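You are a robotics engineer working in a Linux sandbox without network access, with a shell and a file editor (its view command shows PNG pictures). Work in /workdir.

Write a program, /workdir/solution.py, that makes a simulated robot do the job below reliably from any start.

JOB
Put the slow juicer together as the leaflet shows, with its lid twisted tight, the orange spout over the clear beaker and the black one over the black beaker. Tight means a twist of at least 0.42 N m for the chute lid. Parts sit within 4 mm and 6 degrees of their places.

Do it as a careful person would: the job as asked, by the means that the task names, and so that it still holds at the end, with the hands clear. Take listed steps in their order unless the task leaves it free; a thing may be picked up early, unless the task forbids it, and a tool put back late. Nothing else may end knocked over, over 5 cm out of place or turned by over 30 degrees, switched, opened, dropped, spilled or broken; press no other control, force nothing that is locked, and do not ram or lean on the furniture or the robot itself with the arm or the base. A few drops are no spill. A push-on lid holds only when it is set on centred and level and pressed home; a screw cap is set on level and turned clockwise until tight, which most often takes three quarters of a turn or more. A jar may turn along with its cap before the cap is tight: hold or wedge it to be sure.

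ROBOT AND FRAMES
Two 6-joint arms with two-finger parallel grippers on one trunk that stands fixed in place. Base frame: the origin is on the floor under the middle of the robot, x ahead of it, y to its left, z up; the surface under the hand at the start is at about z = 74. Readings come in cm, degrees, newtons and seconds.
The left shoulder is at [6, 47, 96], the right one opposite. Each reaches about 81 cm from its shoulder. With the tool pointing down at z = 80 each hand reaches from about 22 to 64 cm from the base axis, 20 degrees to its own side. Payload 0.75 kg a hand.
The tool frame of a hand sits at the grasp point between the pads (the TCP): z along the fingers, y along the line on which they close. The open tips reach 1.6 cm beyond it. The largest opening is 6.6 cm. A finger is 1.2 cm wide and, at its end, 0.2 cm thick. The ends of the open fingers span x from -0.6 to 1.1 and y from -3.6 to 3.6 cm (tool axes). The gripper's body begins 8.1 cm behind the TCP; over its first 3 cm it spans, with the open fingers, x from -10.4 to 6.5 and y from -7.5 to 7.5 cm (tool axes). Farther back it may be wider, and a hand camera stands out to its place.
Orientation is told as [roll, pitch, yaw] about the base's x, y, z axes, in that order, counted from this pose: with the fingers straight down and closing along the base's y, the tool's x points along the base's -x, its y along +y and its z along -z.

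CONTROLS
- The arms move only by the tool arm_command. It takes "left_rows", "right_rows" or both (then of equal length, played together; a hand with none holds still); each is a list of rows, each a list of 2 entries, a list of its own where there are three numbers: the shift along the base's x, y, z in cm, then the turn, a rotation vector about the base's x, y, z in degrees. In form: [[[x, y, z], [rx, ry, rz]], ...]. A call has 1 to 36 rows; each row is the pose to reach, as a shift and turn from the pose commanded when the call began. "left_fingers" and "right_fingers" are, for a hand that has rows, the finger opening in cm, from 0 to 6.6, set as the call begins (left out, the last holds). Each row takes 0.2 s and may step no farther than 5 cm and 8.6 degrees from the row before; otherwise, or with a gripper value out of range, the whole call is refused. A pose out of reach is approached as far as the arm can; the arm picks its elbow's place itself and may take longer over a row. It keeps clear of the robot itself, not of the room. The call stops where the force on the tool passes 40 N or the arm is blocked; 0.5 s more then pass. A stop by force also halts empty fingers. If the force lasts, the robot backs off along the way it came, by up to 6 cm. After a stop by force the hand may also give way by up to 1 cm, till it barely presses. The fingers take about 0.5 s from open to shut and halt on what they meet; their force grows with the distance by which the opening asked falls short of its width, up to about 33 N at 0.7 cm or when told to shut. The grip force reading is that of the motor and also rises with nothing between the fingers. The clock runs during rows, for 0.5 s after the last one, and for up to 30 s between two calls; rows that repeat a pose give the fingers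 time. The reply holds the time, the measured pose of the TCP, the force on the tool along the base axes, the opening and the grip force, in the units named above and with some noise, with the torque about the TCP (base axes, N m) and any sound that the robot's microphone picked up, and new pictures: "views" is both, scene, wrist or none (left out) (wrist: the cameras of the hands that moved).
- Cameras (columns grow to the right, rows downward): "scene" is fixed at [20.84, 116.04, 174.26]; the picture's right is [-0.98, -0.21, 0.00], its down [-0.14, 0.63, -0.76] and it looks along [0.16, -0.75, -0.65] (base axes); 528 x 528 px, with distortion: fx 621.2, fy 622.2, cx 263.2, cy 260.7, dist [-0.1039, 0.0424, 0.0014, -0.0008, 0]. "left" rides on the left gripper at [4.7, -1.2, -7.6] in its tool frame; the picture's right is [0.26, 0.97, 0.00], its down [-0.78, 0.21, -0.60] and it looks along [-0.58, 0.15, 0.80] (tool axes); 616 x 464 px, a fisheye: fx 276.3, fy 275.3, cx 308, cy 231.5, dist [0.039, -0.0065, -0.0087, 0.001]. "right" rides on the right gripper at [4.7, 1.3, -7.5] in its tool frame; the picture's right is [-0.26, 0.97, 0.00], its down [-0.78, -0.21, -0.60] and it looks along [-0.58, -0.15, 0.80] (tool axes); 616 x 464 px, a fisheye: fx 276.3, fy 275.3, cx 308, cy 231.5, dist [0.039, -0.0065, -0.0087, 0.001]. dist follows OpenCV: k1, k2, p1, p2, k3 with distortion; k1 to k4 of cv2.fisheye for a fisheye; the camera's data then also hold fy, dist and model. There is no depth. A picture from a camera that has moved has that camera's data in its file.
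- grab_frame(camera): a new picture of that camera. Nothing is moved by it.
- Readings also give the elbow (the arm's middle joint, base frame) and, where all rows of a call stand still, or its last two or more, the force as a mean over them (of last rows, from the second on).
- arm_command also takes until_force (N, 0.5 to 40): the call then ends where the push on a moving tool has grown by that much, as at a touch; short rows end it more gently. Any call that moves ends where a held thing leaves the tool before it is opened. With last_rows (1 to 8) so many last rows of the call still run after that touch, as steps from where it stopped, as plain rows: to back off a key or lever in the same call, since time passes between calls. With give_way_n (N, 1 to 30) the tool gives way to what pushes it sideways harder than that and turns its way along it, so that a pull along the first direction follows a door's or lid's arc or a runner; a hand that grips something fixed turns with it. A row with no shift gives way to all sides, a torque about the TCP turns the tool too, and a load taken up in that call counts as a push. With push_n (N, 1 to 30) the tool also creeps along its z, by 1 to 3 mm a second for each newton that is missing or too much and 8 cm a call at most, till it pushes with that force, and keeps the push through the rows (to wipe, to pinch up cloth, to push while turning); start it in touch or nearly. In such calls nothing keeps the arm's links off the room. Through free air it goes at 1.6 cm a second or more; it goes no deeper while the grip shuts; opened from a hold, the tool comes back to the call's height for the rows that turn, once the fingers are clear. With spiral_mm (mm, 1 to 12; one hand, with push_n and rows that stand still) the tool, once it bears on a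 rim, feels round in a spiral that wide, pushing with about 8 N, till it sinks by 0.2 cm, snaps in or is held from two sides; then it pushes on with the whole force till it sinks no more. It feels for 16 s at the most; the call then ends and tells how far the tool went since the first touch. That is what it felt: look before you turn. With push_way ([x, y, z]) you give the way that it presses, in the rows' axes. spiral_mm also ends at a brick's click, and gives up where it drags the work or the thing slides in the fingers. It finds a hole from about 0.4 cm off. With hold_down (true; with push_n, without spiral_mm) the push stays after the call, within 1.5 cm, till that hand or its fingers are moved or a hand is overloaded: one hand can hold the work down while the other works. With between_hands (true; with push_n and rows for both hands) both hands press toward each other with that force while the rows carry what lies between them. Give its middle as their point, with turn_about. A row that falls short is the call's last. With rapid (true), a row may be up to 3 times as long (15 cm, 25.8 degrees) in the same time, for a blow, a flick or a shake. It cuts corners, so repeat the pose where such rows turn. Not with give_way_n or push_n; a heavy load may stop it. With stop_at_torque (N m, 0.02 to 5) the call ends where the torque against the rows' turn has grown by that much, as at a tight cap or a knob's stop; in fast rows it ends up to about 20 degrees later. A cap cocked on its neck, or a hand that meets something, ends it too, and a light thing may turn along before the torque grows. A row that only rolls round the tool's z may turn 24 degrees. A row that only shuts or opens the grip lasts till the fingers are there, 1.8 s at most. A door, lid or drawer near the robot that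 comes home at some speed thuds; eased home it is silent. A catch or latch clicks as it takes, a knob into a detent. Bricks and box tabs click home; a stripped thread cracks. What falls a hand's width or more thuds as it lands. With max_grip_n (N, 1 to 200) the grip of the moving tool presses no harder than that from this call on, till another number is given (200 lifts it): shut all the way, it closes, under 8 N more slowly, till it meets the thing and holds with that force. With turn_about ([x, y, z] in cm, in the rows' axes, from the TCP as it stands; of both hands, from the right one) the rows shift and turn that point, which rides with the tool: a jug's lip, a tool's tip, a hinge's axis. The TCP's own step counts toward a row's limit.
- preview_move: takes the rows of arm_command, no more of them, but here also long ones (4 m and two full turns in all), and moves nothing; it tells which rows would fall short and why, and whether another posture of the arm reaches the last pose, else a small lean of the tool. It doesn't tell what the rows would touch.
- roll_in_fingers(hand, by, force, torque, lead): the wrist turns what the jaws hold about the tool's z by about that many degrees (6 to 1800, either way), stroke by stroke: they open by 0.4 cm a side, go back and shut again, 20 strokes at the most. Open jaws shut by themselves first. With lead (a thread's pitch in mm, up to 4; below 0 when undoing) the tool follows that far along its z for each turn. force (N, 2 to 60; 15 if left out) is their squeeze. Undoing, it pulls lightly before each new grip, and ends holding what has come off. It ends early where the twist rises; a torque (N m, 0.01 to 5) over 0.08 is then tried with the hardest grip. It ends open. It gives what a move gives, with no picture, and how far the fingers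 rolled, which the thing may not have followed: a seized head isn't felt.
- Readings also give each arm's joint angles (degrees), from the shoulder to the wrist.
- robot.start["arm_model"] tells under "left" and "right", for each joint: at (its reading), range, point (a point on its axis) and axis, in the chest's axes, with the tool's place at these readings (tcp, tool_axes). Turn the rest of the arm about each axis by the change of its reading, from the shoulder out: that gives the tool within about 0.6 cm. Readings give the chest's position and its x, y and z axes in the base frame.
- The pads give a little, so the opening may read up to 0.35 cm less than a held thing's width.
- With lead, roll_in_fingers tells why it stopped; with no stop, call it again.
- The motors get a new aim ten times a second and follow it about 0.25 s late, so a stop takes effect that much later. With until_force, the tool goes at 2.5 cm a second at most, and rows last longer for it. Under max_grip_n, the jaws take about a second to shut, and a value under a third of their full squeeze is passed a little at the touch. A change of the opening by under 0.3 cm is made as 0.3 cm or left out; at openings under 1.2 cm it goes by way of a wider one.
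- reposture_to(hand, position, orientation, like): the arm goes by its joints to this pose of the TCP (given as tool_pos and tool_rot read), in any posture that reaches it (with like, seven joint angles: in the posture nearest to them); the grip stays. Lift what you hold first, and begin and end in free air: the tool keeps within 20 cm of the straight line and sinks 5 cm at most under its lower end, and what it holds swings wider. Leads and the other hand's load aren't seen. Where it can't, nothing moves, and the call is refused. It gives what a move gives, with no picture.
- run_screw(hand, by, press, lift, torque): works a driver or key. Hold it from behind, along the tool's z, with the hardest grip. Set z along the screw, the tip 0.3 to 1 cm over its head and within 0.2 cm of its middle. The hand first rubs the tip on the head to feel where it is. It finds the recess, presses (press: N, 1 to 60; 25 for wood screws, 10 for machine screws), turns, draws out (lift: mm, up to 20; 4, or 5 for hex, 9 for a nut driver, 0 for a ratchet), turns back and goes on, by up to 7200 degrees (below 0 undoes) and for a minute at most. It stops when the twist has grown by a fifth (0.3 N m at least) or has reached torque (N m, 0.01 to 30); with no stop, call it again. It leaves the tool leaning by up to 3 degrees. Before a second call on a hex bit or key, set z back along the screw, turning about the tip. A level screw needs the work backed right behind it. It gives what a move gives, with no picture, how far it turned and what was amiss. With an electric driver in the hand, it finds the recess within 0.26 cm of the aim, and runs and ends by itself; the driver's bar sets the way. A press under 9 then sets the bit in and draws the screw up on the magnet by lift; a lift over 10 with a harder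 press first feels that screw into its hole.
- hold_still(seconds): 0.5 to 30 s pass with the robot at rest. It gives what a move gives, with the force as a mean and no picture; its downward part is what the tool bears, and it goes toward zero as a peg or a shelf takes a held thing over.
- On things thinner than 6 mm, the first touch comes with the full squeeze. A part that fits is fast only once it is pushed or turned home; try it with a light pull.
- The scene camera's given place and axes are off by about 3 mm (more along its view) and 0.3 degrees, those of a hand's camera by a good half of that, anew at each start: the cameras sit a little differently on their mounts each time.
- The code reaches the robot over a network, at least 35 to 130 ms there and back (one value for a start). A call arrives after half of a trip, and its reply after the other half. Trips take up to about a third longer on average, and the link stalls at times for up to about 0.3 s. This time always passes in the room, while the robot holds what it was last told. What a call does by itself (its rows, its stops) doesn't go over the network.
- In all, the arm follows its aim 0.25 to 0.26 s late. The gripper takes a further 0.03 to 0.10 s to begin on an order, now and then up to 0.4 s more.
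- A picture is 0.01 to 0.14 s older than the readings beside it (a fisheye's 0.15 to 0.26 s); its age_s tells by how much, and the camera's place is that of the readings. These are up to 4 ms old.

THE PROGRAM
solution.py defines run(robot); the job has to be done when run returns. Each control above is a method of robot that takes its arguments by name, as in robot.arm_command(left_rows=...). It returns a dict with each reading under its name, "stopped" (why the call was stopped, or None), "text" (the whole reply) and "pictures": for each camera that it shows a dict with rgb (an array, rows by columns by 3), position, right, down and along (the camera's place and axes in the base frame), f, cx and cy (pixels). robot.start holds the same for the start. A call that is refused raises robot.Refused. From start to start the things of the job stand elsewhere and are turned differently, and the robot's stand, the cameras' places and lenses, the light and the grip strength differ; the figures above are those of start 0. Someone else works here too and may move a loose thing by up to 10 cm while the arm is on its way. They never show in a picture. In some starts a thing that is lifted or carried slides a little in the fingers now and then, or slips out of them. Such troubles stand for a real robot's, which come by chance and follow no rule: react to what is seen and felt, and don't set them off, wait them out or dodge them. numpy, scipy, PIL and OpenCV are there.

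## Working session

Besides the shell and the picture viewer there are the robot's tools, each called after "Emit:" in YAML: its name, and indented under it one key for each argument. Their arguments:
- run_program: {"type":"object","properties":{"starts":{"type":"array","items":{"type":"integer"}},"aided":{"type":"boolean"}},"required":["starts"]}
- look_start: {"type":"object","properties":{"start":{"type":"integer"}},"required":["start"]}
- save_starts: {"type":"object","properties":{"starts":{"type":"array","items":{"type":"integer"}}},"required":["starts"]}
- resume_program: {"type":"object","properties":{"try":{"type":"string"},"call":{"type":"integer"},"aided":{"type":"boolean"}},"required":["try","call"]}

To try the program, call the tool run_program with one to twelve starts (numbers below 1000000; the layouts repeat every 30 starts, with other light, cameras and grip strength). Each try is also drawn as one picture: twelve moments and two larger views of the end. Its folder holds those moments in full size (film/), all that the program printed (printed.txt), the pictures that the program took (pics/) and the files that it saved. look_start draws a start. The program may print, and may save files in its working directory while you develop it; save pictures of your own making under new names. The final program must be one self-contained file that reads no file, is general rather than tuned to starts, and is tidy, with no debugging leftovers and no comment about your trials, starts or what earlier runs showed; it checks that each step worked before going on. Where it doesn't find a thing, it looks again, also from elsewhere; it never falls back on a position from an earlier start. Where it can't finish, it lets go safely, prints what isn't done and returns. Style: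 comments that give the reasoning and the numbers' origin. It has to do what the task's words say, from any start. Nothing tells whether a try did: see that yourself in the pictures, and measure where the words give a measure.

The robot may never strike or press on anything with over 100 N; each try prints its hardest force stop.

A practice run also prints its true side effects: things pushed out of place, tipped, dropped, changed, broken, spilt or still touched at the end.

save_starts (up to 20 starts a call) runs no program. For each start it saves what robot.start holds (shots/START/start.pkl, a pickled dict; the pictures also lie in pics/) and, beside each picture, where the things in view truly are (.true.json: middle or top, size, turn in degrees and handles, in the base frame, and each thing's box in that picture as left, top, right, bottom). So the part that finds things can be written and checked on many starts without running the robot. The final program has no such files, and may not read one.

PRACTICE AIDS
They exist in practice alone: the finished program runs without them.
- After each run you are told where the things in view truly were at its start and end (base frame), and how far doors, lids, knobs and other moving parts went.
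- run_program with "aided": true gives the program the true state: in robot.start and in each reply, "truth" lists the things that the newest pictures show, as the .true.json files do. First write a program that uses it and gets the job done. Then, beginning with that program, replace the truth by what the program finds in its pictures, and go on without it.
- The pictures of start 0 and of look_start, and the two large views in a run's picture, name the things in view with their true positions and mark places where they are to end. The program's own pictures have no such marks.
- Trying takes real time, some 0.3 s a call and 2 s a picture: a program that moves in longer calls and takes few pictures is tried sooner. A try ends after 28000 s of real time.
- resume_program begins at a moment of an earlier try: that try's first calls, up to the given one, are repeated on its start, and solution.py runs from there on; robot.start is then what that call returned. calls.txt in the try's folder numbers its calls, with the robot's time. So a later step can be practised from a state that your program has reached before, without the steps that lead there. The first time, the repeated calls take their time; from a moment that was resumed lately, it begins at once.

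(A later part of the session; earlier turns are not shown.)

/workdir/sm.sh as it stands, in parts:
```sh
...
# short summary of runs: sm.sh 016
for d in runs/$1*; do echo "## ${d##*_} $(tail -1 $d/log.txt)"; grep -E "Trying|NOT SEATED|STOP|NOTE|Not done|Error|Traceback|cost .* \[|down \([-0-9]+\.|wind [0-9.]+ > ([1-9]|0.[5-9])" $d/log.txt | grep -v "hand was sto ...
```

```bash
cd /workdir; export OMP_NUM_THREADS=1; awk '/== \[440\] chamber/{f=1} f' runs/042_start154/log.txt | sed -E 's/; the commanded pose.*//; s/ +/ /g' | grep -v "down (\|look" | cut -c1-220; cat replay.py; cat src/d_view.py
```

```text
== [440] chamber: left tilt 60 az -83>-83 cost 3.9 
Trying again: the chamber does not go down
== [505] chamber: left tilt 61 az -84>-83 cost 4.0 
Trying again: the chamber does not go down
== [578] chamber: left tilt 62 az -81>-81 cost 4.5 
Trying again: the chamber does not go down
== [648] chamber: left tilt 62 az -82>-81 cost 4.5 
Trying again: the chamber does not go down
== [720] chamber: left tilt 62 az -82>-81 cost 4.6 
Trying again: the chamber does not go down
== [797] chamber: left tilt 63 az -76>-74 cost 5.5 
Trying again: the chamber does not go down
Stopped: the chamber is not in its place. Not done: chamber, cage, strainer, auger, lid, funnel, pusher.
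END calls 875 t 961
from dev import *
import lib
_src=open('src/dbg.py').read(); exec(_src[_src.index('def freeze'):_src.index('def true_foot')])
_st=pickle.load(open('shots/0/start.pkl','rb'))
def load(f):
    L=pickle.load(open(f,'rb')); arms=[Arm(Fake(_st),s) for s in('left','right')]; W=World(arms); thaw(W,L['state'])
    a=arms[L['side']=='right']; v=View(L['picture'],a); return L,W,a,v
def show(f,names=None,crop=True,size=390,S=2):
    L,W,a,v=load(f); ms=[]; lab=f[-7:-4]
    orig=W.match; seen={}
    def match(view,th,*k,**kw): seen[th]=orig(view,th,*k,**kw); return seen[th]
    W.match=match; fits=W.read(v,W.things.get(L.get('asked',L['focus'])))
    for th,m in seen.items():
        if (names and th.name in names) or (not names and (th.name==L['focus'] or (not crop and m.count>10))):
            m=fits.get(th,m); ms.append(m); lab+=' %s%.0f/%.0f%s'%(th.name[:4],100*m.share,100*m.sharp,'' if th in fits else '!')
    im=draw(v,ms,S=S,crop=crop,pad=25)
    if not crop: im=im.crop((40*S,130*S,576*S,464*S))
    return fit_size(im,size),lab
if __name__=='__main__':
    d=glob.glob('runs/%s*'%sys.argv[1])[0]; out=[]
    for a in sys.argv[2:]:
        n=int(a.rstrip('f')); out.append(show('%s/look%03d.pkl'%(d,n),crop=not a.endswith('f'),size=520 if any(x.endswith('f') for x in sys.argv[2:]) else 380))
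    mont([o[0] for o in out],'v/a.png',3 if out[0][0].width>400 else 4,1,labels=[o[1] for o in out])


# ---------------------------------------------------------------- pictures

BINS = 8  # edges are told apart by their direction, in steps of 180 / BINS degrees


def camera_pose(picture):
    u, _, vt = np.linalg.svd(np.array([picture["right"], picture["down"], picture["along"]]).T)
    return pose(picture["position"], u @ vt)


class View:
    """A picture of a hand's camera: its edges and colours, less what the fingers hide."""

    def __init__(self, picture, arm):
        self.arm = arm
        self.focus = np.array([picture["f"], picture["fy"]])
        self.middle = np.array([picture["cx"], picture["cy"]])
        self.bend = np.r_[picture["dist"][3::-1], 1]
        self.rgb = cv2.GaussianBlur(np.asarray(picture["rgb"], np.float32), (0, 0), 0.8)
        self.size = np.array(self.rgb.shape[1::-1])
        self.free = self.find_free()
        self.gaps = self.find_edges()
        self.colours = self.find_colours()
        self.back = None  # from the room's frame to the camera's, once the picture is read

    def project(self, points):
        """Pixels of points in the camera's frame, by OpenCV's fisheye model."""
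        off = np.hypot(points[..., 0], points[..., 1]) + 1e-9
        angle = np.minimum(np.arctan2(off, points[..., 2]), 1.5)
        scale = angle * np.polyval(self.bend, angle * angle) / off
        return points[..., :2] * scale[..., None] * self.focus + self.middle

    def at(self, image, pixels, *layer):
        """An image's values at pixels; outside, those of its rim, which counts as hidden."""
        index = np.clip(pixels + 0.5, 0, self.size - 1).astype(int)
        return image[(*layer, index[..., 1], index[..., 0])]

    def find_free(self):
        free = np.zeros(self.rgb.shape[:2], np.uint8)
        cv2.circle(free, self.middle.astype(int).tolist(), int(self.size[0] / 2), 1, -1)
        free[[0, -1]] = free[:, [0, -1]] = 0
        for side in (-1, 1):
            sections = finger_sections(self.arm.width, side, np.linspace(1.7, -8, 20))
            corners = self.project(apply(inverse(self.arm.mount), sections)).astype(np.int32)
            for pair in zip(corners, corners[1:]):
                cv2.fillConvexPoly(free, cv2.convexHull(np.vstack(pair)), 0)
        # The camera sits up to 2 mm off its given place, some 6 px at the fingers.
        return cv2.erode(free, cv2.getStructuringElement(cv2.MORPH_ELLIPSE, (15, 15))) > 0

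    def find_edges(self):
        """For each direction, every pixel's distance to the nearest edge that runs so."""
        dx, dy = (cv2.Sobel(self.rgb, cv2.CV_32F, *d, scale=1 / 8) for d in ((1, 0), (0, 1)))
        xx, yy, xy = (dx * dx).sum(2), (dy * dy).sum(2), (dx * dy).sum(2)
        angle = 0.5 * np.arctan2(2 * xy, xx - yy)
        # Contrast is taken relative to brightness, so that edges in the shade count too.
        strength = np.sqrt(xx + yy) * 250 / (self.rgb.mean(2) + 120)
        self.faint = max(3.5, 3.5 * np.percentile(strength[self.free], 35))
        gx, gy = ((20 * strength * f(angle)).astype(np.int16) for f in (np.cos, np.sin))
        edge = (cv2.Canny(gx, gy, 20 * self.faint, 32 * self.faint, L2gradient=True) > 0)
        edge &= self.free
        step = angle * BINS / np.pi
        return np.array([cv2.distanceTransform(
            (~edge | (abs((step - k + BINS / 2) % BINS - BINS / 2) > 1)).astype(np.uint8),
            cv2.DIST_L2, 3) for k in range(BINS)])

    def gap(self, pixels, normals):
        """How far from each pixel the nearest edge with that normal is."""
        bins = np.round(np.arctan2(normals[..., 1], normals[..., 0]) * BINS / np.pi).astype(int)
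        return self.at(self.gaps, pixels, bins % BINS)

    def offsets(self, pixels, normals, reach):
        """How far along each normal the nearest edge lies, to a fraction of a pixel."""
        steps = np.arange(-reach - 1.5, reach + 1.6, 0.5)
        across = pixels[:, None] + steps[:, None] * normals[:, None]
        along = normals[:, None, ::-1] * [1, -1]
        strip = np.mean([cv2.remap(self.rgb, (across + k * along).astype(np.float32), None,
                                   cv2.INTER_LINEAR) for k in (-1.5, 0, 1.5)], axis=0)
        slope = np.linalg.norm(strip[:, 4:] - strip[:, :-4], axis=2) / 2
        before, here, after = slope[:, :-2], slope[:, 1:-1], slope[:, 2:]
        contrast = here * 250 / (strip[:, 3:-3].mean(2) + 120) / self.faint
        peak = (here >= before) & (here > after) & (contrast > 0.8)
        worth = peak * np.minimum(contrast, 4) * np.exp(-(steps[3:-3] / reach) ** 2)
        best = np.arange(len(pixels)), worth.argmax(1)
        fine = (before - after)[best] / np.minimum((before + after - 2 * here)[best], -1e-6)
        return np.where(peak.any(1), steps[3:-3][best[1]] + fine / 4, np.inf)

    def find_colours(self):
        """Names each pixel's colour. Cast and brightness differ from camera to camera and
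        across a picture, so all is taken relative to the yellow of the table near by."""
        small = self.rgb[::4, ::4]
        red, green, blue = np.moveaxis(small, 2, 0)
        yellow = (self.free[::4, ::4] & (np.minimum(red, green) > 1.12 * blue)
                  & (green > 0.75 * red)) * (green / 255) ** 4
        sums = cv2.GaussianBlur(np.dstack([small, np.ones_like(red)]) * yellow[..., None],
                                (0, 0), 10)
        sums += 0.02 * sums.mean((0, 1)) + 1e-6 * np.float32([190, 180, 120, 1])
        top = cv2.resize(sums[..., :3] / sums[..., 3:], self.size)
        red, green, blue = np.moveaxis((self.rgb + 10) / (top + 10), 2, 0)
        warm, cold = np.log(red / green), np.log(blue / green)
        # The bounds lie between the values that the parts show in all kinds of light.
        return np.select(
            [~self.free, warm > 0.68, (warm > 0.22) & (cold < -0.15), warm > 0.22,
             green < 0.44, cold > 0.07, cold > -0.3],
            [UNSEEN, RED, ORANGE, OTHER, DARK, PALE, TOP], OTHER)

    def in_sight(self, shape, place, others):
        """The edges of a part that neither the fingers nor others hide, and their share."""
        eye = inverse(place)[:3, 3]
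        points, tangents = shape.outline(eye)
        own = ~shape.hides(eye, points)
        points, tangents = points[own], tangents[own]
        if shape.inside and np.linalg.norm(eye) < 25:
            points, tangents = map(np.vstack, zip((points, tangents), shape.inside.outline(eye)))
        seen = apply(place, points)
        keep = self.at(self.free, self.project(seen))
        for other, other_place in others:
            back = inverse(other_place)
            keep[keep] = ~other.hides(back[:3, 3], apply(back, seen[keep]))
        return points[keep], tangents[keep], keep.mean()

    def share_of(self, colour, points):
        """The share of points (camera frame) that have a colour, and the share that show."""
        found = self.at(self.colours, self.project(points))
        shown = (found != UNSEEN).mean(-1)
        return (found == colour).mean(-1) / np.maximum(shown, 0.3), shown


class Match:
    """A part's edges fitted to a picture, from a guess of its pose in the camera's frame.

    step: from the guess to the fitted pose; weight: the inverse of the covariance with which
    the picture alone gives that step, and pull: the step so given, times that weight;
    count: how many points of its edges should show, and shown: what share of all that is;
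    share, sharp, close: the share of those that have an edge within 1.5 px, that have a clear
    one, and that have one within some 0.6 px.
    """

    def __init__(self, view, shape, guess, spread, others=()):
        self.view, self.shape, self.guess, self.others = view, shape, guess, others
        self.prior = np.linalg.inv(spread)
        self.step, self.pull, self.weight = np.zeros(6), np.zeros(6), np.zeros((6, 6))
        self.change = None  # how the guess changes with the state of the filter that made it
        self.share = self.sharp = self.close = self.count = self.shown = 0
        if self.search(np.linalg.cholesky(spread)):
            self.refine()
        self.pose = guess @ nudge(self.step)

    def sample(self):
        """Pixels and normals of the edges in sight, and how the pixels move with the step."""
        place = self.guess @ nudge(self.step)
        points, tangents, self.shown = self.view.in_sight(self.shape, place, self.others)
        pixels, self.count = self.view.project(apply(place, points)), len(points)
        way = unit(self.view.project(apply(place, points + 0.01 * tangents)) - pixels)
        moves = [self.view.project(apply(self.guess @ nudge(self.step + small), points)) - pixels
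                 for small in 0.01 * np.eye(6)]
        return pixels, way[:, ::-1] * [1, -1], np.stack(moves, axis=2) / 0.01

    def search(self, root):
        """Tries many poses, then more around the best, each round finer than the last."""
        dice = np.random.default_rng(0)
        kept = np.zeros((1, 6))
        for scale in (1.3, 0.6, 0.3, 0.15, 0.07):
            pixels, normals, moves = self.sample()
            if self.count < 12:
                return False
            few = slice(None, None, self.count // 120 + 1)
            pixels, normals, moves = pixels[few], normals[few], moves[few]
            slack = np.sqrt(((np.einsum("ni,nij->nj", normals, moves) @ root) ** 2).sum(1).mean())
            slack = np.clip(0.35 * scale * slack, 1.2, 8)
            tries = np.r_[kept, kept[dice.integers(len(kept), size=700)]
                          + scale * dice.standard_normal((700, 6)) @ root.T]
            moved = pixels + ((tries - self.step) @ moves.reshape(-1, 6).T).reshape(
                len(tries), -1, 2)
            gaps = self.view.gap(moved, normals)
            # A full match is worth about as much as a step of ten standard deviations.
            worth = (50 * (1 / (1 + (gaps / slack) ** 2)).mean(1)
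                     - 0.5 * ((tries @ self.prior) * tries).sum(1))
            kept = tries[np.argsort(-worth)[:int(6 + 20 * scale)]]
            self.step = kept[0]
        return True

    def refine(self):
        """Gauss-Newton steps on the edges' distances; those far off count for little."""
        for reach in (4, 3, 2.5, 2):
            pixels, normals, moves = self.sample()
            if self.count < 12:
                self.share = 0
                return
            offsets = self.view.offsets(pixels, normals, reach)
            self.share = np.mean(abs(offsets) < 1.5)
            self.close = np.mean(1 / (1 + (offsets / 0.6) ** 2))
            self.sharp = np.mean(self.view.gap(pixels, normals) < 1.6)
            found = np.isfinite(offsets)
            rows, offsets = np.einsum("ni,nij->nj", normals, moves)[found], offsets[found]
            # Neighbouring points err alike, so each is given a standard deviation of 1.5 px.
            weighted = rows.T / (1 + (2.5 * offsets / reach) ** 2) / 1.5**2
            self.weight = weighted @ rows
            self.pull = weighted @ offsets + self.weight @ self.step
            self.step = np.linalg.solve(self.weight + self.prior, self.pull)

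    def holds(self):
        """A true fit finds two thirds of its edges or more; clutter gives about half."""
        return self.quality() > 0.625

    def quality(self):
        enough = self.count >= 80 or (self.count >= 25 and self.shown > 0.3)
        return enough * (self.share + self.sharp) / 2

    def likeness(self):
        """How much this looks like the part on the table: edges, colour, table nearly all round."""
        view, beneath = self.view, inverse(self.pose)[2, 3] < 0
        colour, points = beneath and self.shape.sole or self.shape.mark
        if self.shown < 0.7 or self.count < 20:
            return 0.0
        inside = view.share_of(colour, apply(self.pose, points))[0]
        pixels = view.project(apply(self.pose, self.shape.edges[:, :3]))
        ways = circle(1, 0, 40)[:, :2]
        around = view.at(view.colours, pixels[(pixels @ ways.T).argmax(0)] + 4 * ways)
        around = (around == TOP).sum() / max((around != UNSEEN).sum(), 28)
        return self.share * np.sqrt(self.sharp * inside * min(around / 0.8, 1))
```

```bash
cd /workdir; cat src/e_world.py
```

```text
# ---------------------------------------------------------------- where things are

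TABLE = 74.0
GRID = np.dstack(np.broadcast_arrays(*np.mgrid[16:90:0.6, -70:82:0.6], TABLE))
SURE = 0.8  # a part that is taken for a similar one fits with a quality of 0.7 or so
FLAT = np.array([0, 0, 0.03, 0.2, 0.2, 0])  # how truly a part stands on the table
ASLANT = np.array([0, 0, 0.2, 3, 3, 5])  # and how truly it lies there
# The leaflet is an A3 sheet that leans back; its origin is the middle of its foot.
LEAFLET = np.array([(0, -21, 0), (0, 21, 0), (13.5, 21, 26.5), (13.5, -21, 26.5)])


def lies(place):
    return bool(30 < lean(place) < 150)


def rest(place):
    return ASLANT if lies(place) else FLAT


class Thing:
    """A part. Its pose is kept relative to its holder: an arm, the base, or None (the room)."""

    def __init__(self, name, slot):
        self.name, self.shape, self.slot = name, SHAPES[name], slot
        self.holder = self.local = self.grip = None
        self.trust = 0  # the quality of its last fits
        self.fell = False  # it has slipped from a hand, and need not be upright


class World:
    """A Kalman filter over the parts' poses and the arms' errors.

    The hands truly lie degrees away from where they are read, nearly as if each joint had a
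    fixed offset. Every fitted part tells of these offsets, and of its camera's mounting.
    """

    def __init__(self, arms):
        self.arms = arms
        slots = (slice(k, k + 6) for k in itertools.count(0, 6))
        self.joints = {arm: next(slots) for arm in arms}
        self.mounts = {arm: next(slots) for arm in arms}
        self.things = {name: Thing(name, next(slots)) for name in SHAPES}
        self.mean = np.zeros(next(slots).start)
        self.cover = np.zeros((len(self.mean),) * 2)
        self.last = {arm: arm.q for arm in arms}
        self.bare = np.zeros(GRID.shape[:2], bool)
        self.leaflet = pose((200, 0, 0))  # out of everyone's way until it is found
        for arm in arms:
            self.loosen(self.joints[arm], [1.2, 1.0, 1.2, 3.0, 2.5, 2.5])
            self.loosen(self.mounts[arm], [0.12, 0.12, 0.15, 0.2, 0.2, 0.2])

    def loosen(self, slot, deviations):
        self.cover[slot, slot] += np.diag(deviations) ** 2

    def shake(self, thing, deviations):
        """Adds doubt to a thing's pose, along the room's axes."""
        place, pivot = self.frame(thing), self.pivot(thing)
        self.cover[thing.slot, thing.slot] += doubt(deviations, place, pivot)

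    def pivot(self, thing):
        """The point about which a thing would turn: between the pads, or else its middle."""
        if thing.holder in self.arms:
            return apply(inverse(self.frame(thing)) @ self.frame(thing.holder), UP)
        return thing.shape.middle

    def put(self, thing, place, deviations, holder=None):
        """Forgets where a thing was and takes it to be at this pose."""
        thing.holder = holder
        thing.local = inverse(self.frame(holder)) @ place
        self.mean[thing.slot] = self.cover[thing.slot] = self.cover[:, thing.slot] = 0
        self.shake(thing, deviations)

    def jolt(self):
        """A touch may shift the base a little, and the parts on it within their play."""
        base = self.things["base"]
        self.shake(base, [0.07, 0.07, 0, 0, 0, 0.2])
        for thing in self.known():
            if thing.holder is base:
                self.shake(thing, [0.05, 0.05, 0.02, 0.2, 0.2, 1])

    def forget(self, thing):
        thing.fell |= thing.holder in self.arms
        thing.holder, thing.local, thing.trust = None, None, 0

    def frame(self, what, mean=None):
        """The true pose of a thing or of an arm's tool."""
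        mean = self.mean if mean is None else mean
        if what is None:
            return np.eye(4)
        if what in self.joints:
            return what.forward(what.q + mean[self.joints[what]])
        return self.frame(what.holder, mean) @ what.local @ nudge(mean[what.slot])

    def camera(self, arm, mean=None):
        mean = self.mean if mean is None else mean
        return self.frame(arm, mean) @ arm.mount @ nudge(mean[self.mounts[arm]])

    def joints_for(self, arm, tool):
        """The readings at which the tool truly has this pose, or None."""
        q = arm.backward(tool)
        return None if q is None else q - self.mean[self.joints[arm]]

    def known(self):
        return [thing for thing in self.things.values() if thing.local is not None]

    def drift(self, arm):
        """The offsets change a little with the posture: some 0.3 degrees over a long move."""
        travel = np.abs(arm.q - self.last[arm]).max()
        self.loosen(self.joints[arm], np.full(6, 0.02 + 0.03 * np.sqrt(travel)))
        self.last[arm] = arm.q

    def expect(self, arm, thing):
        """A thing's pose before a camera, and how it changes with the filter's state."""
        def seen(mean):
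            return inverse(self.camera(arm, mean)) @ self.frame(thing, mean)

        guess = seen(self.mean)
        slots, link = [self.mounts[arm], self.joints[arm]], thing
        while isinstance(link, Thing):
            slots, link = slots + [link.slot], link.holder
        change = np.zeros((6, len(self.mean)))
        for k in np.r_[tuple(slots)]:
            mean = self.mean.copy()
            mean[k] += 0.01
            change[:, k] = step_of(inverse(guess) @ seen(mean)) / 0.01
        return guess, change

    def sure(self):
        return [thing for thing in self.known() if thing.holder or thing.trust > SURE]

    def in_the_way(self, arm, thing, guess, among=None):
        """The other things that may hide some of it, with their poses before the camera."""
        def bearing(shape, place):
            middle = apply(place, shape.middle)
            size = np.hypot(shape.reach, shape.height / 2) / np.linalg.norm(middle)
            return unit(middle), np.arcsin(min(size, 1))

        back, others = inverse(self.camera(arm)), []
        way, size = bearing(thing.shape, guess)
        for other in self.known() if among is None else among:
            place = back @ self.frame(other)
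            other_way, other_size = bearing(other.shape, place)
            if other is not thing and np.arccos(min(way @ other_way, 1)) < size + other_size:
                others.append((other.shape, place))
        return others

    def match(self, view, thing):
        """Fits a thing where the filter expects it, within its doubt."""
        guess, change = self.expect(view.arm, thing)
        spread = change @ self.cover @ change.T + self.noise(thing, guess)
        if thing.shape.round:
            spread[5] = spread[:, 5] = 0
            spread[5, 5] = 1e-4
        shape = thing.shape
        if thing.name == "seal" and thing.holder is view.arm:  # rubber gives between the pads
            across = self.frame(view.arm)[:3, 1] @ self.frame(thing)[:3, :3]
            squash = 1 - view.arm.width / (2 * shape.radius)
            shape = Stack([(shape, pose(axes=np.eye(3) - squash * np.outer(across, across)))])
        match = Match(view, shape, guess, spread, self.in_the_way(view.arm, thing, guess))
        match.change = change
        return match

    def match_stack(self, view):
        """Fits the base with all that is on it, which brings the single fits near enough."""
        base = self.things["base"]
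        parts = [thing for thing in self.known() if thing.holder is base]
        if not parts:
            return
        guess, change = self.expect(view.arm, base)
        back, camera = inverse(self.frame(base)), inverse(self.camera(view.arm))
        stack = Stack([(thing.shape, back @ self.frame(thing)) for thing in [base, *parts]])
        others = [(thing.shape, camera @ self.frame(thing)) for thing in self.known()
                  if thing is not base and thing not in parts]
        noise = np.diag([0.12, 0.12, 0.12, 0.5, 0.5, 1]) ** 2
        fit = Match(view, stack, guess, change @ self.cover @ change.T + noise, others)
        if fit.holds():
            self.update(change, noise, fit)

    def strayed(self, thing, wide, far):
        """Poses to which a thing may have got: near by, and the auger's all round. If it is
        far off in a hand, it has slid towards the tips and swung about them."""
        place, dice = self.frame(thing), np.random.default_rng(0)
        pivot = pose(apply(place, self.pivot(thing)))
        spins = range(0, 360, 45) if thing.shape.bead else [0]
        for spin, k in itertools.product(spins, range(16 // len(spins))):
            jog = pivot @ nudge(dice.normal(0, wide) * (k > 0)) @ inverse(pivot)
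            yield jog @ place @ pose(axes=about_z(spin))
        if far and thing.holder in self.arms:
            tips = self.frame(thing.holder) @ pose((0.4, 0, 1.2))
            for swing, slide in itertools.product(range(-48, 49, 16), (0.5, 1.8)):
                yield tips @ pose(axes=about_y(swing)) @ inverse(tips) @ shifted(place, -slide * UP)

    def regain(self, view, thing, first):
        """Fits a thing that may have slid in the fingers or got stuck on its way down, from
        many guesses. Keeps the best if it clearly beats the first."""
        wide = [0.4, 0.4, 0.7, 8, 8, 8]
        if thing.holder is None:
            wide = rest(self.frame(thing)) + [0.4, 0.4, 0, 0, 0, 6]
        elif thing.holder not in self.arms and thing.shape.height > 2.5 * thing.shape.radius:
            wide[3:5] = 2, 2  # a slender part that is deep in its bore can hardly lean
        before = thing.local, self.mean.copy(), self.cover.copy()
        # Among the many rims of the stack, some wrong pose always fits a little better.
        mark = first.close + 0.11 if thing.holder is self.things["base"] else 0
        best = max(mark, first.close * first.holds() + 0.02), None, first
        for guess in self.strayed(thing, wide, not first.holds()):
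            self.put(thing, guess, np.multiply(wide, [0.7] * 5 + [1.5]), thing.holder)
            fit = self.match(view, thing)
            if fit.holds() and fit.close > best[0]:
                best = fit.close, (thing.local, self.mean.copy(), self.cover.copy()), fit
        thing.local, self.mean, self.cover = best[1] or before
        return best[2]

    @staticmethod
    def noise(thing, guess):
        """What a fit is off by at best: half a pixel sideways, and in range what half a pixel
        and 0.1 mm make of the part's apparent size (the lens has 276 px to the radian)."""
        eye = inverse(guess)[:3, 3] - thing.shape.middle
        pixel = np.linalg.norm(eye) / 276
        noise = np.diag(np.repeat([0.02 + pixel / 2, 0.3 + 25 * pixel / thing.shape.reach], 3)) ** 2
        noise[:3, :3] += np.outer(eye, eye) * ((0.01 + pixel / 2) / thing.shape.radius) ** 2
        return noise

    def learn(self, thing, match):
        self.update(match.change, self.noise(thing, match.guess), match)

    def update(self, change, noise, match):
        """The filter's update, in information form since a fit may leave some ways open."""
        spread = change @ self.cover @ change.T + noise
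        gain = self.cover @ change.T @ np.linalg.inv(np.eye(6) + match.weight @ spread)
        self.mean = self.mean + gain @ match.pull
        cover = self.cover - gain @ match.weight @ change @ self.cover
        self.cover = (cover + cover.T) / 2

    def columns(self, thing):
        """Upright cylinders (x, y, top, radius) that enclose a thing."""
        place, shape = self.frame(thing), thing.shape
        if lean(place) > 30:
            radius = np.hypot(shape.reach, shape.height / 2)
            return [(*apply(place, shape.middle) + UP * shape.reach, radius)]
        return [(*apply(place, (x, 0, top)), radius) for x, radius, top in shape.bulk]

    def apart(self, thing, points):
        """How far points lie from a thing, seen from above."""
        return np.min([np.linalg.norm(points[..., :2] - (x, y), axis=-1) - radius
                       for x, y, _, radius in self.columns(thing)], axis=0)

    def overlooks(self, arm, points):
        """Whether a camera looks down on points by 20 degrees at least. At a flatter angle
        things run into each other and into the background, and their range is a guess."""
        return unit(self.camera(arm)[:3, 3] - points)[..., 2] > np.sin(np.radians(20))

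    def candidates(self, view, thing, stance, count):
        """The few places on the table at which a thing's colour shows best."""
        back = inverse(self.camera(view.arm))
        colour, points = thing.shape.sole if lean(stance) > 150 else thing.shape.mark
        points = apply(stance, points)
        wide = np.hypot(*apply(stance, thing.shape.skin)[:, :2].T).max()
        around = circle((wide if lies(stance) else thing.shape.radius) + 1.3,
                        points[:, 2].mean(), 16)
        near = view.share_of(colour, apply(back, GRID[:, :, None] + points[::6]))[0] > 0.3
        inside, shown = view.share_of(colour, apply(back, GRID[near][:, None] + points))
        outside = view.share_of(colour, apply(back, GRID[near][:, None] + around))[0]
        worth = np.zeros(near.shape)
        worth[near] = (inside - 0.8 * outside) * (shown > 0.6)
        worth = cv2.GaussianBlur(worth, (0, 0), 0.7) * self.overlooks(view.arm, GRID)
        for other in self.sure():
            if other is not thing and other.holder not in self.arms:
                worth[self.apart(other, GRID) < thing.shape.radius / 2] = 0
        peaks = (worth == maximum_filter(worth, 7)) & (worth > 0.25)
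        return [back @ pose(place) @ stance
                for place in GRID[peaks][np.argsort(-worth[peaks])[:count]]]

    def turnings(self, view, thing, guess):
        """The turns of a guess that are worth trying, and by how much each may be off."""
        now = heading((self.camera(view.arm) @ guess)[:, 0])
        if thing.name == "base":  # it faces the robot, with the juice to the right
            return np.arange(-126, -50, 18) - now, 7
        if not thing.shape.keys:
            return ([0], 0.01) if thing.shape.round else ([0, 120, 240], 30)
        turns = np.arange(0, 360, 6)
        worth = np.array([sum(weight * np.prod(view.share_of(
            colour, apply(guess @ pose(axes=about_z(a)), key[:, :3])))
            for colour, key, weight in thing.shape.keys) for a in turns])
        best = heading(sum(toward(a) for a in turns[worth > worth.max() - 0.1]))
        return best + np.array([-30, -15, 0, 15, 30]), 7

    def spot(self, view, thing):
        """The best fit of a thing anywhere on the table in this picture, as (worth, fit)."""
        def fitted(guess, spin):
            # The colour places it to a cm across the view; the camera's pose may be degrees
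            # off, which also makes the range doubtful by some per cent.
            eye, place = inverse(guess)[:3, 3], self.camera(view.arm) @ guess
            spread = doubt([0.7, 0.7, 0.7, 3, 3, 12 * lies(place)], place, shape.middle)
            spread[:3, :3] += np.outer(eye, eye) * 0.05**2
            spread[5, 5] += spin**2
            others = self.in_the_way(view.arm, thing, guess, self.sure())
            return Match(view, shape, guess, spread, others)

        shape, fits = thing.shape, []
        guesses = self.candidates(view, thing, np.eye(4), 5)
        for stance in shape.fallen() if thing.fell else ():
            guesses += self.candidates(view, thing, stance, 2)
        for guess in guesses:
            for _ in range(2):
                turns, spin = self.turnings(view, thing, guess)
                fit = max((fitted(guess @ pose(axes=about_z(angle)), spin) for angle in turns),
                          key=lambda match: match.close)
                guess = fit.pose
            # Among so many more guesses a wrong one fits better, so they have to do more.
            fallen = lean(self.camera(view.arm) @ fit.pose) > 30
            fits.append((fit.likeness() - 0.12 * fallen, fit))
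        return max(fits, key=lambda pair: pair[0], default=(0, None))

    def adopt(self, view, thing, fit):
        """Takes a thing to rest on the table where it was spotted, unless another one fits
        there better; one that fits worse was taken for it. Tells whether it did."""
        camera, shape = self.camera(view.arm), thing.shape
        place = camera @ fit.pose
        axes, height = place[:3, :3], apply(shape.resting(place[:3, :3]), shape.middle)[2]
        if not lies(place):
            axes = about_z(heading(place[:, 0])) @ turn([180 * (lean(place) > 90), 0, 0])
            height = shape.height / 2
        ray = apply(place, shape.middle) - camera[:3, 3]
        middle = camera[:3, 3] + ray * (TABLE + height - camera[2, 3]) / ray[2]
        rivals = [other for other in self.known() if other is not thing and other.holder is None
                  and self.apart(other, middle) < shape.radius / 2]
        if any(other.trust > fit.quality() - 0.05 for other in [thing, *rivals]):
            return False
        for other in rivals:
            self.forget(other)
        self.put(thing, pose(middle - axes @ shape.middle, axes), rest(place) + [3, 3, 0, 0, 0, 5])
        fit.guess, fit.change = self.expect(view.arm, thing)
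        fit.pull = fit.weight @ step_of(inverse(fit.guess) @ fit.pose)
        self.learn(thing, fit)
        thing.trust = fit.quality()
        return True

    def read(self, view, focus=None):
        """Learns from all known things that show, with most care from one of them, and looks
        for those that are missing or in doubt. Gives the things that it saw."""
        self.drift(view.arm)
        self.match_stack(view)
        fits = {}
        for thing in sorted(self.known(), key=lambda t: (t is focus, -t.shape.reach)):
            if thing.holder in self.arms and thing.holder is not view.arm:
                continue
            fit = self.match(view, thing)
            good = 1 if thing.shape.bead else 0.68 if thing.holder in self.arms else 0.85
            if thing is focus and fit.quality() < good:
                fit = self.regain(view, thing, fit)
            # A thing in the hand fills the picture, so that no clutter can pass for it.
            if fit.holds() or (thing.holder in self.arms and fit.quality() > 0.53):
                self.learn(thing, fit)
                fits[thing] = fit
            plain = fit.shown > 0.6 and self.overlooks(view.arm, self.frame(thing)[:3, 3])
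            if plain or thing is focus:
                thing.trust = fit.holds() * ((thing.trust or fit.quality()) + fit.quality()) / 2
        missed = [thing for thing in self.things.values() if thing not in self.sure()]
        while missed:
            # The likest first: it then keeps a similar part from being taken for it.
            found = {thing: self.spot(view, thing) for thing in missed}
            missed = sorted((t for t in missed if found[t][0] > 0.56), key=lambda t: found[t][0])
            if missed:
                thing = missed.pop()
                if self.adopt(view, thing, found[thing][1]):
                    fits[thing] = found[thing][1]
        self.map_table(view)
        return {thing: fit for thing, fit in fits.items() if thing.local is not None}

    def map_table(self, view):
        """Notes where bare table shows."""
        view.back = inverse(self.camera(view.arm))
        self.bare |= view.at(view.colours, view.project(apply(view.back, GRID))) == TOP

    def place_leaflet(self, views):
        """Takes the leaflet to stand where its outline meets most edges, behind the base."""
        outline = np.vstack([line(a, b)[3::6, :6] for a, b in zip(LEAFLET, np.roll(LEAFLET, 1, 0))])
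        spots = np.mgrid[8:34:0.8, -20:45:0.8, :1].reshape(3, -1).T
        spots += self.frame(self.things["base"])[:3, 3]
        best = -np.inf
        for axes in map(about_z, range(-18, 19, 2)):
            points, worth = spots[:, None] + outline[:, :3] @ axes.T, 0
            for view in views:
                pixels, ahead = (view.project(apply(view.back, points + step))
                                 for step in (0, 0.1 * outline[:, 3:] @ axes.T))
                near = 1 / (1 + (view.gap(pixels, (ahead - pixels)[..., ::-1] * [1, -1]) / 4) ** 2)
                worth += (view.at(view.free, pixels) * (near - 0.4)).sum(1)
            if worth.max() > best:
                best, self.leaflet = worth.max(), pose(spots[worth.argmax()], axes)
```

```bash
cd /workdir; export OMP_NUM_THREADS=1; rm -f v/a.png; python replay.py 042_start154 162f 166f 169f 181f 232f 303f; grep -n '"chamber": Shape' -A22 src/c_shapes.py
```

```text
230:    "chamber": Shape(
231-        [[(1.64, 0), (4.99, 0), (4.99, 7.39), (4.7, 7.39), (4.7, 0.1), (1.64, 0.1)]],
232-        [ring(4.99, 0), ring(4.99, 7.39), ring(4.7, 7.39), ring(1.64, 0.1),
233-         block(4.95, 6.52, 1.66, 0, 1.48, inner=0), block(6.52, 8.74, 0.91, 0, 1.51, inner=0),
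234-         block(-8.76, -4.95, 1.65, 0, 2.51, inner=1)],
235-        [(4.99, 0, 4.99, 7.39)],
236-        (PALE, np.r_[circle(4.3, 0.4, 14), circle(3.0, 0.4, 10)]),
237-        keys=[(ORANGE, line((5.5, 0, 1), (8.4, 0, 1)), 1.0),
238-              (DARK, line((-8.4, 0, 1.5), (-5.5, 0, 1.5)), 0.4)],  # much else is dark, too
239-        bulk=[(0, 5.05, 7.5), (5.6, 1.9, 1.5), (7.8, 1.3, 1.5), (-7.3, 2.3, 2.6)]),
240-    "cage": Shape(
241-        [[(4.06, 0), (4.38, 0), (4.38, 0.66), (4.06, 0.66), (4.06, 0)],
242-         [(4.12, 5.49), (4.52, 5.49), (4.52, 6.33), (4.12, 6.33), (4.12, 5.49)]],
243-        [*hoop(4.06, 4.38, 0, 0.66), *hoop(4.12, 4.52, 5.49, 6.33)], [],
244-        (PALE, np.r_[circle(4.2, 0.4, 12), circle(4.35, 6.0, 20)])),
245-    "strainer": Shape(
246-        [[(1.65, 0), (3.3, 0), (3.87, 5.81), (4.0, 5.81), (4.0, 6.73), (3.7, 6.73),
247-          (3.08, 0.26), (1.65, 0.26)]],
248-        [ring(3.3, 0), ring(4.0, 5.81), ring(4.0, 6.73), ring(3.7, 6.73), ring(1.65, 0.26),
249-         ring(1.65, 0, faces=(180, -90))],
250-        [(3.3, 0, 3.87, 5.81), (4.0, 5.81, 4.0, 6.73)],
251-        (DARK, circle(3.55, 6.2, 20)), slants=[83], sole=(DARK, circle(2.5, 0, 20))),
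252-    "auger": auger(),
```

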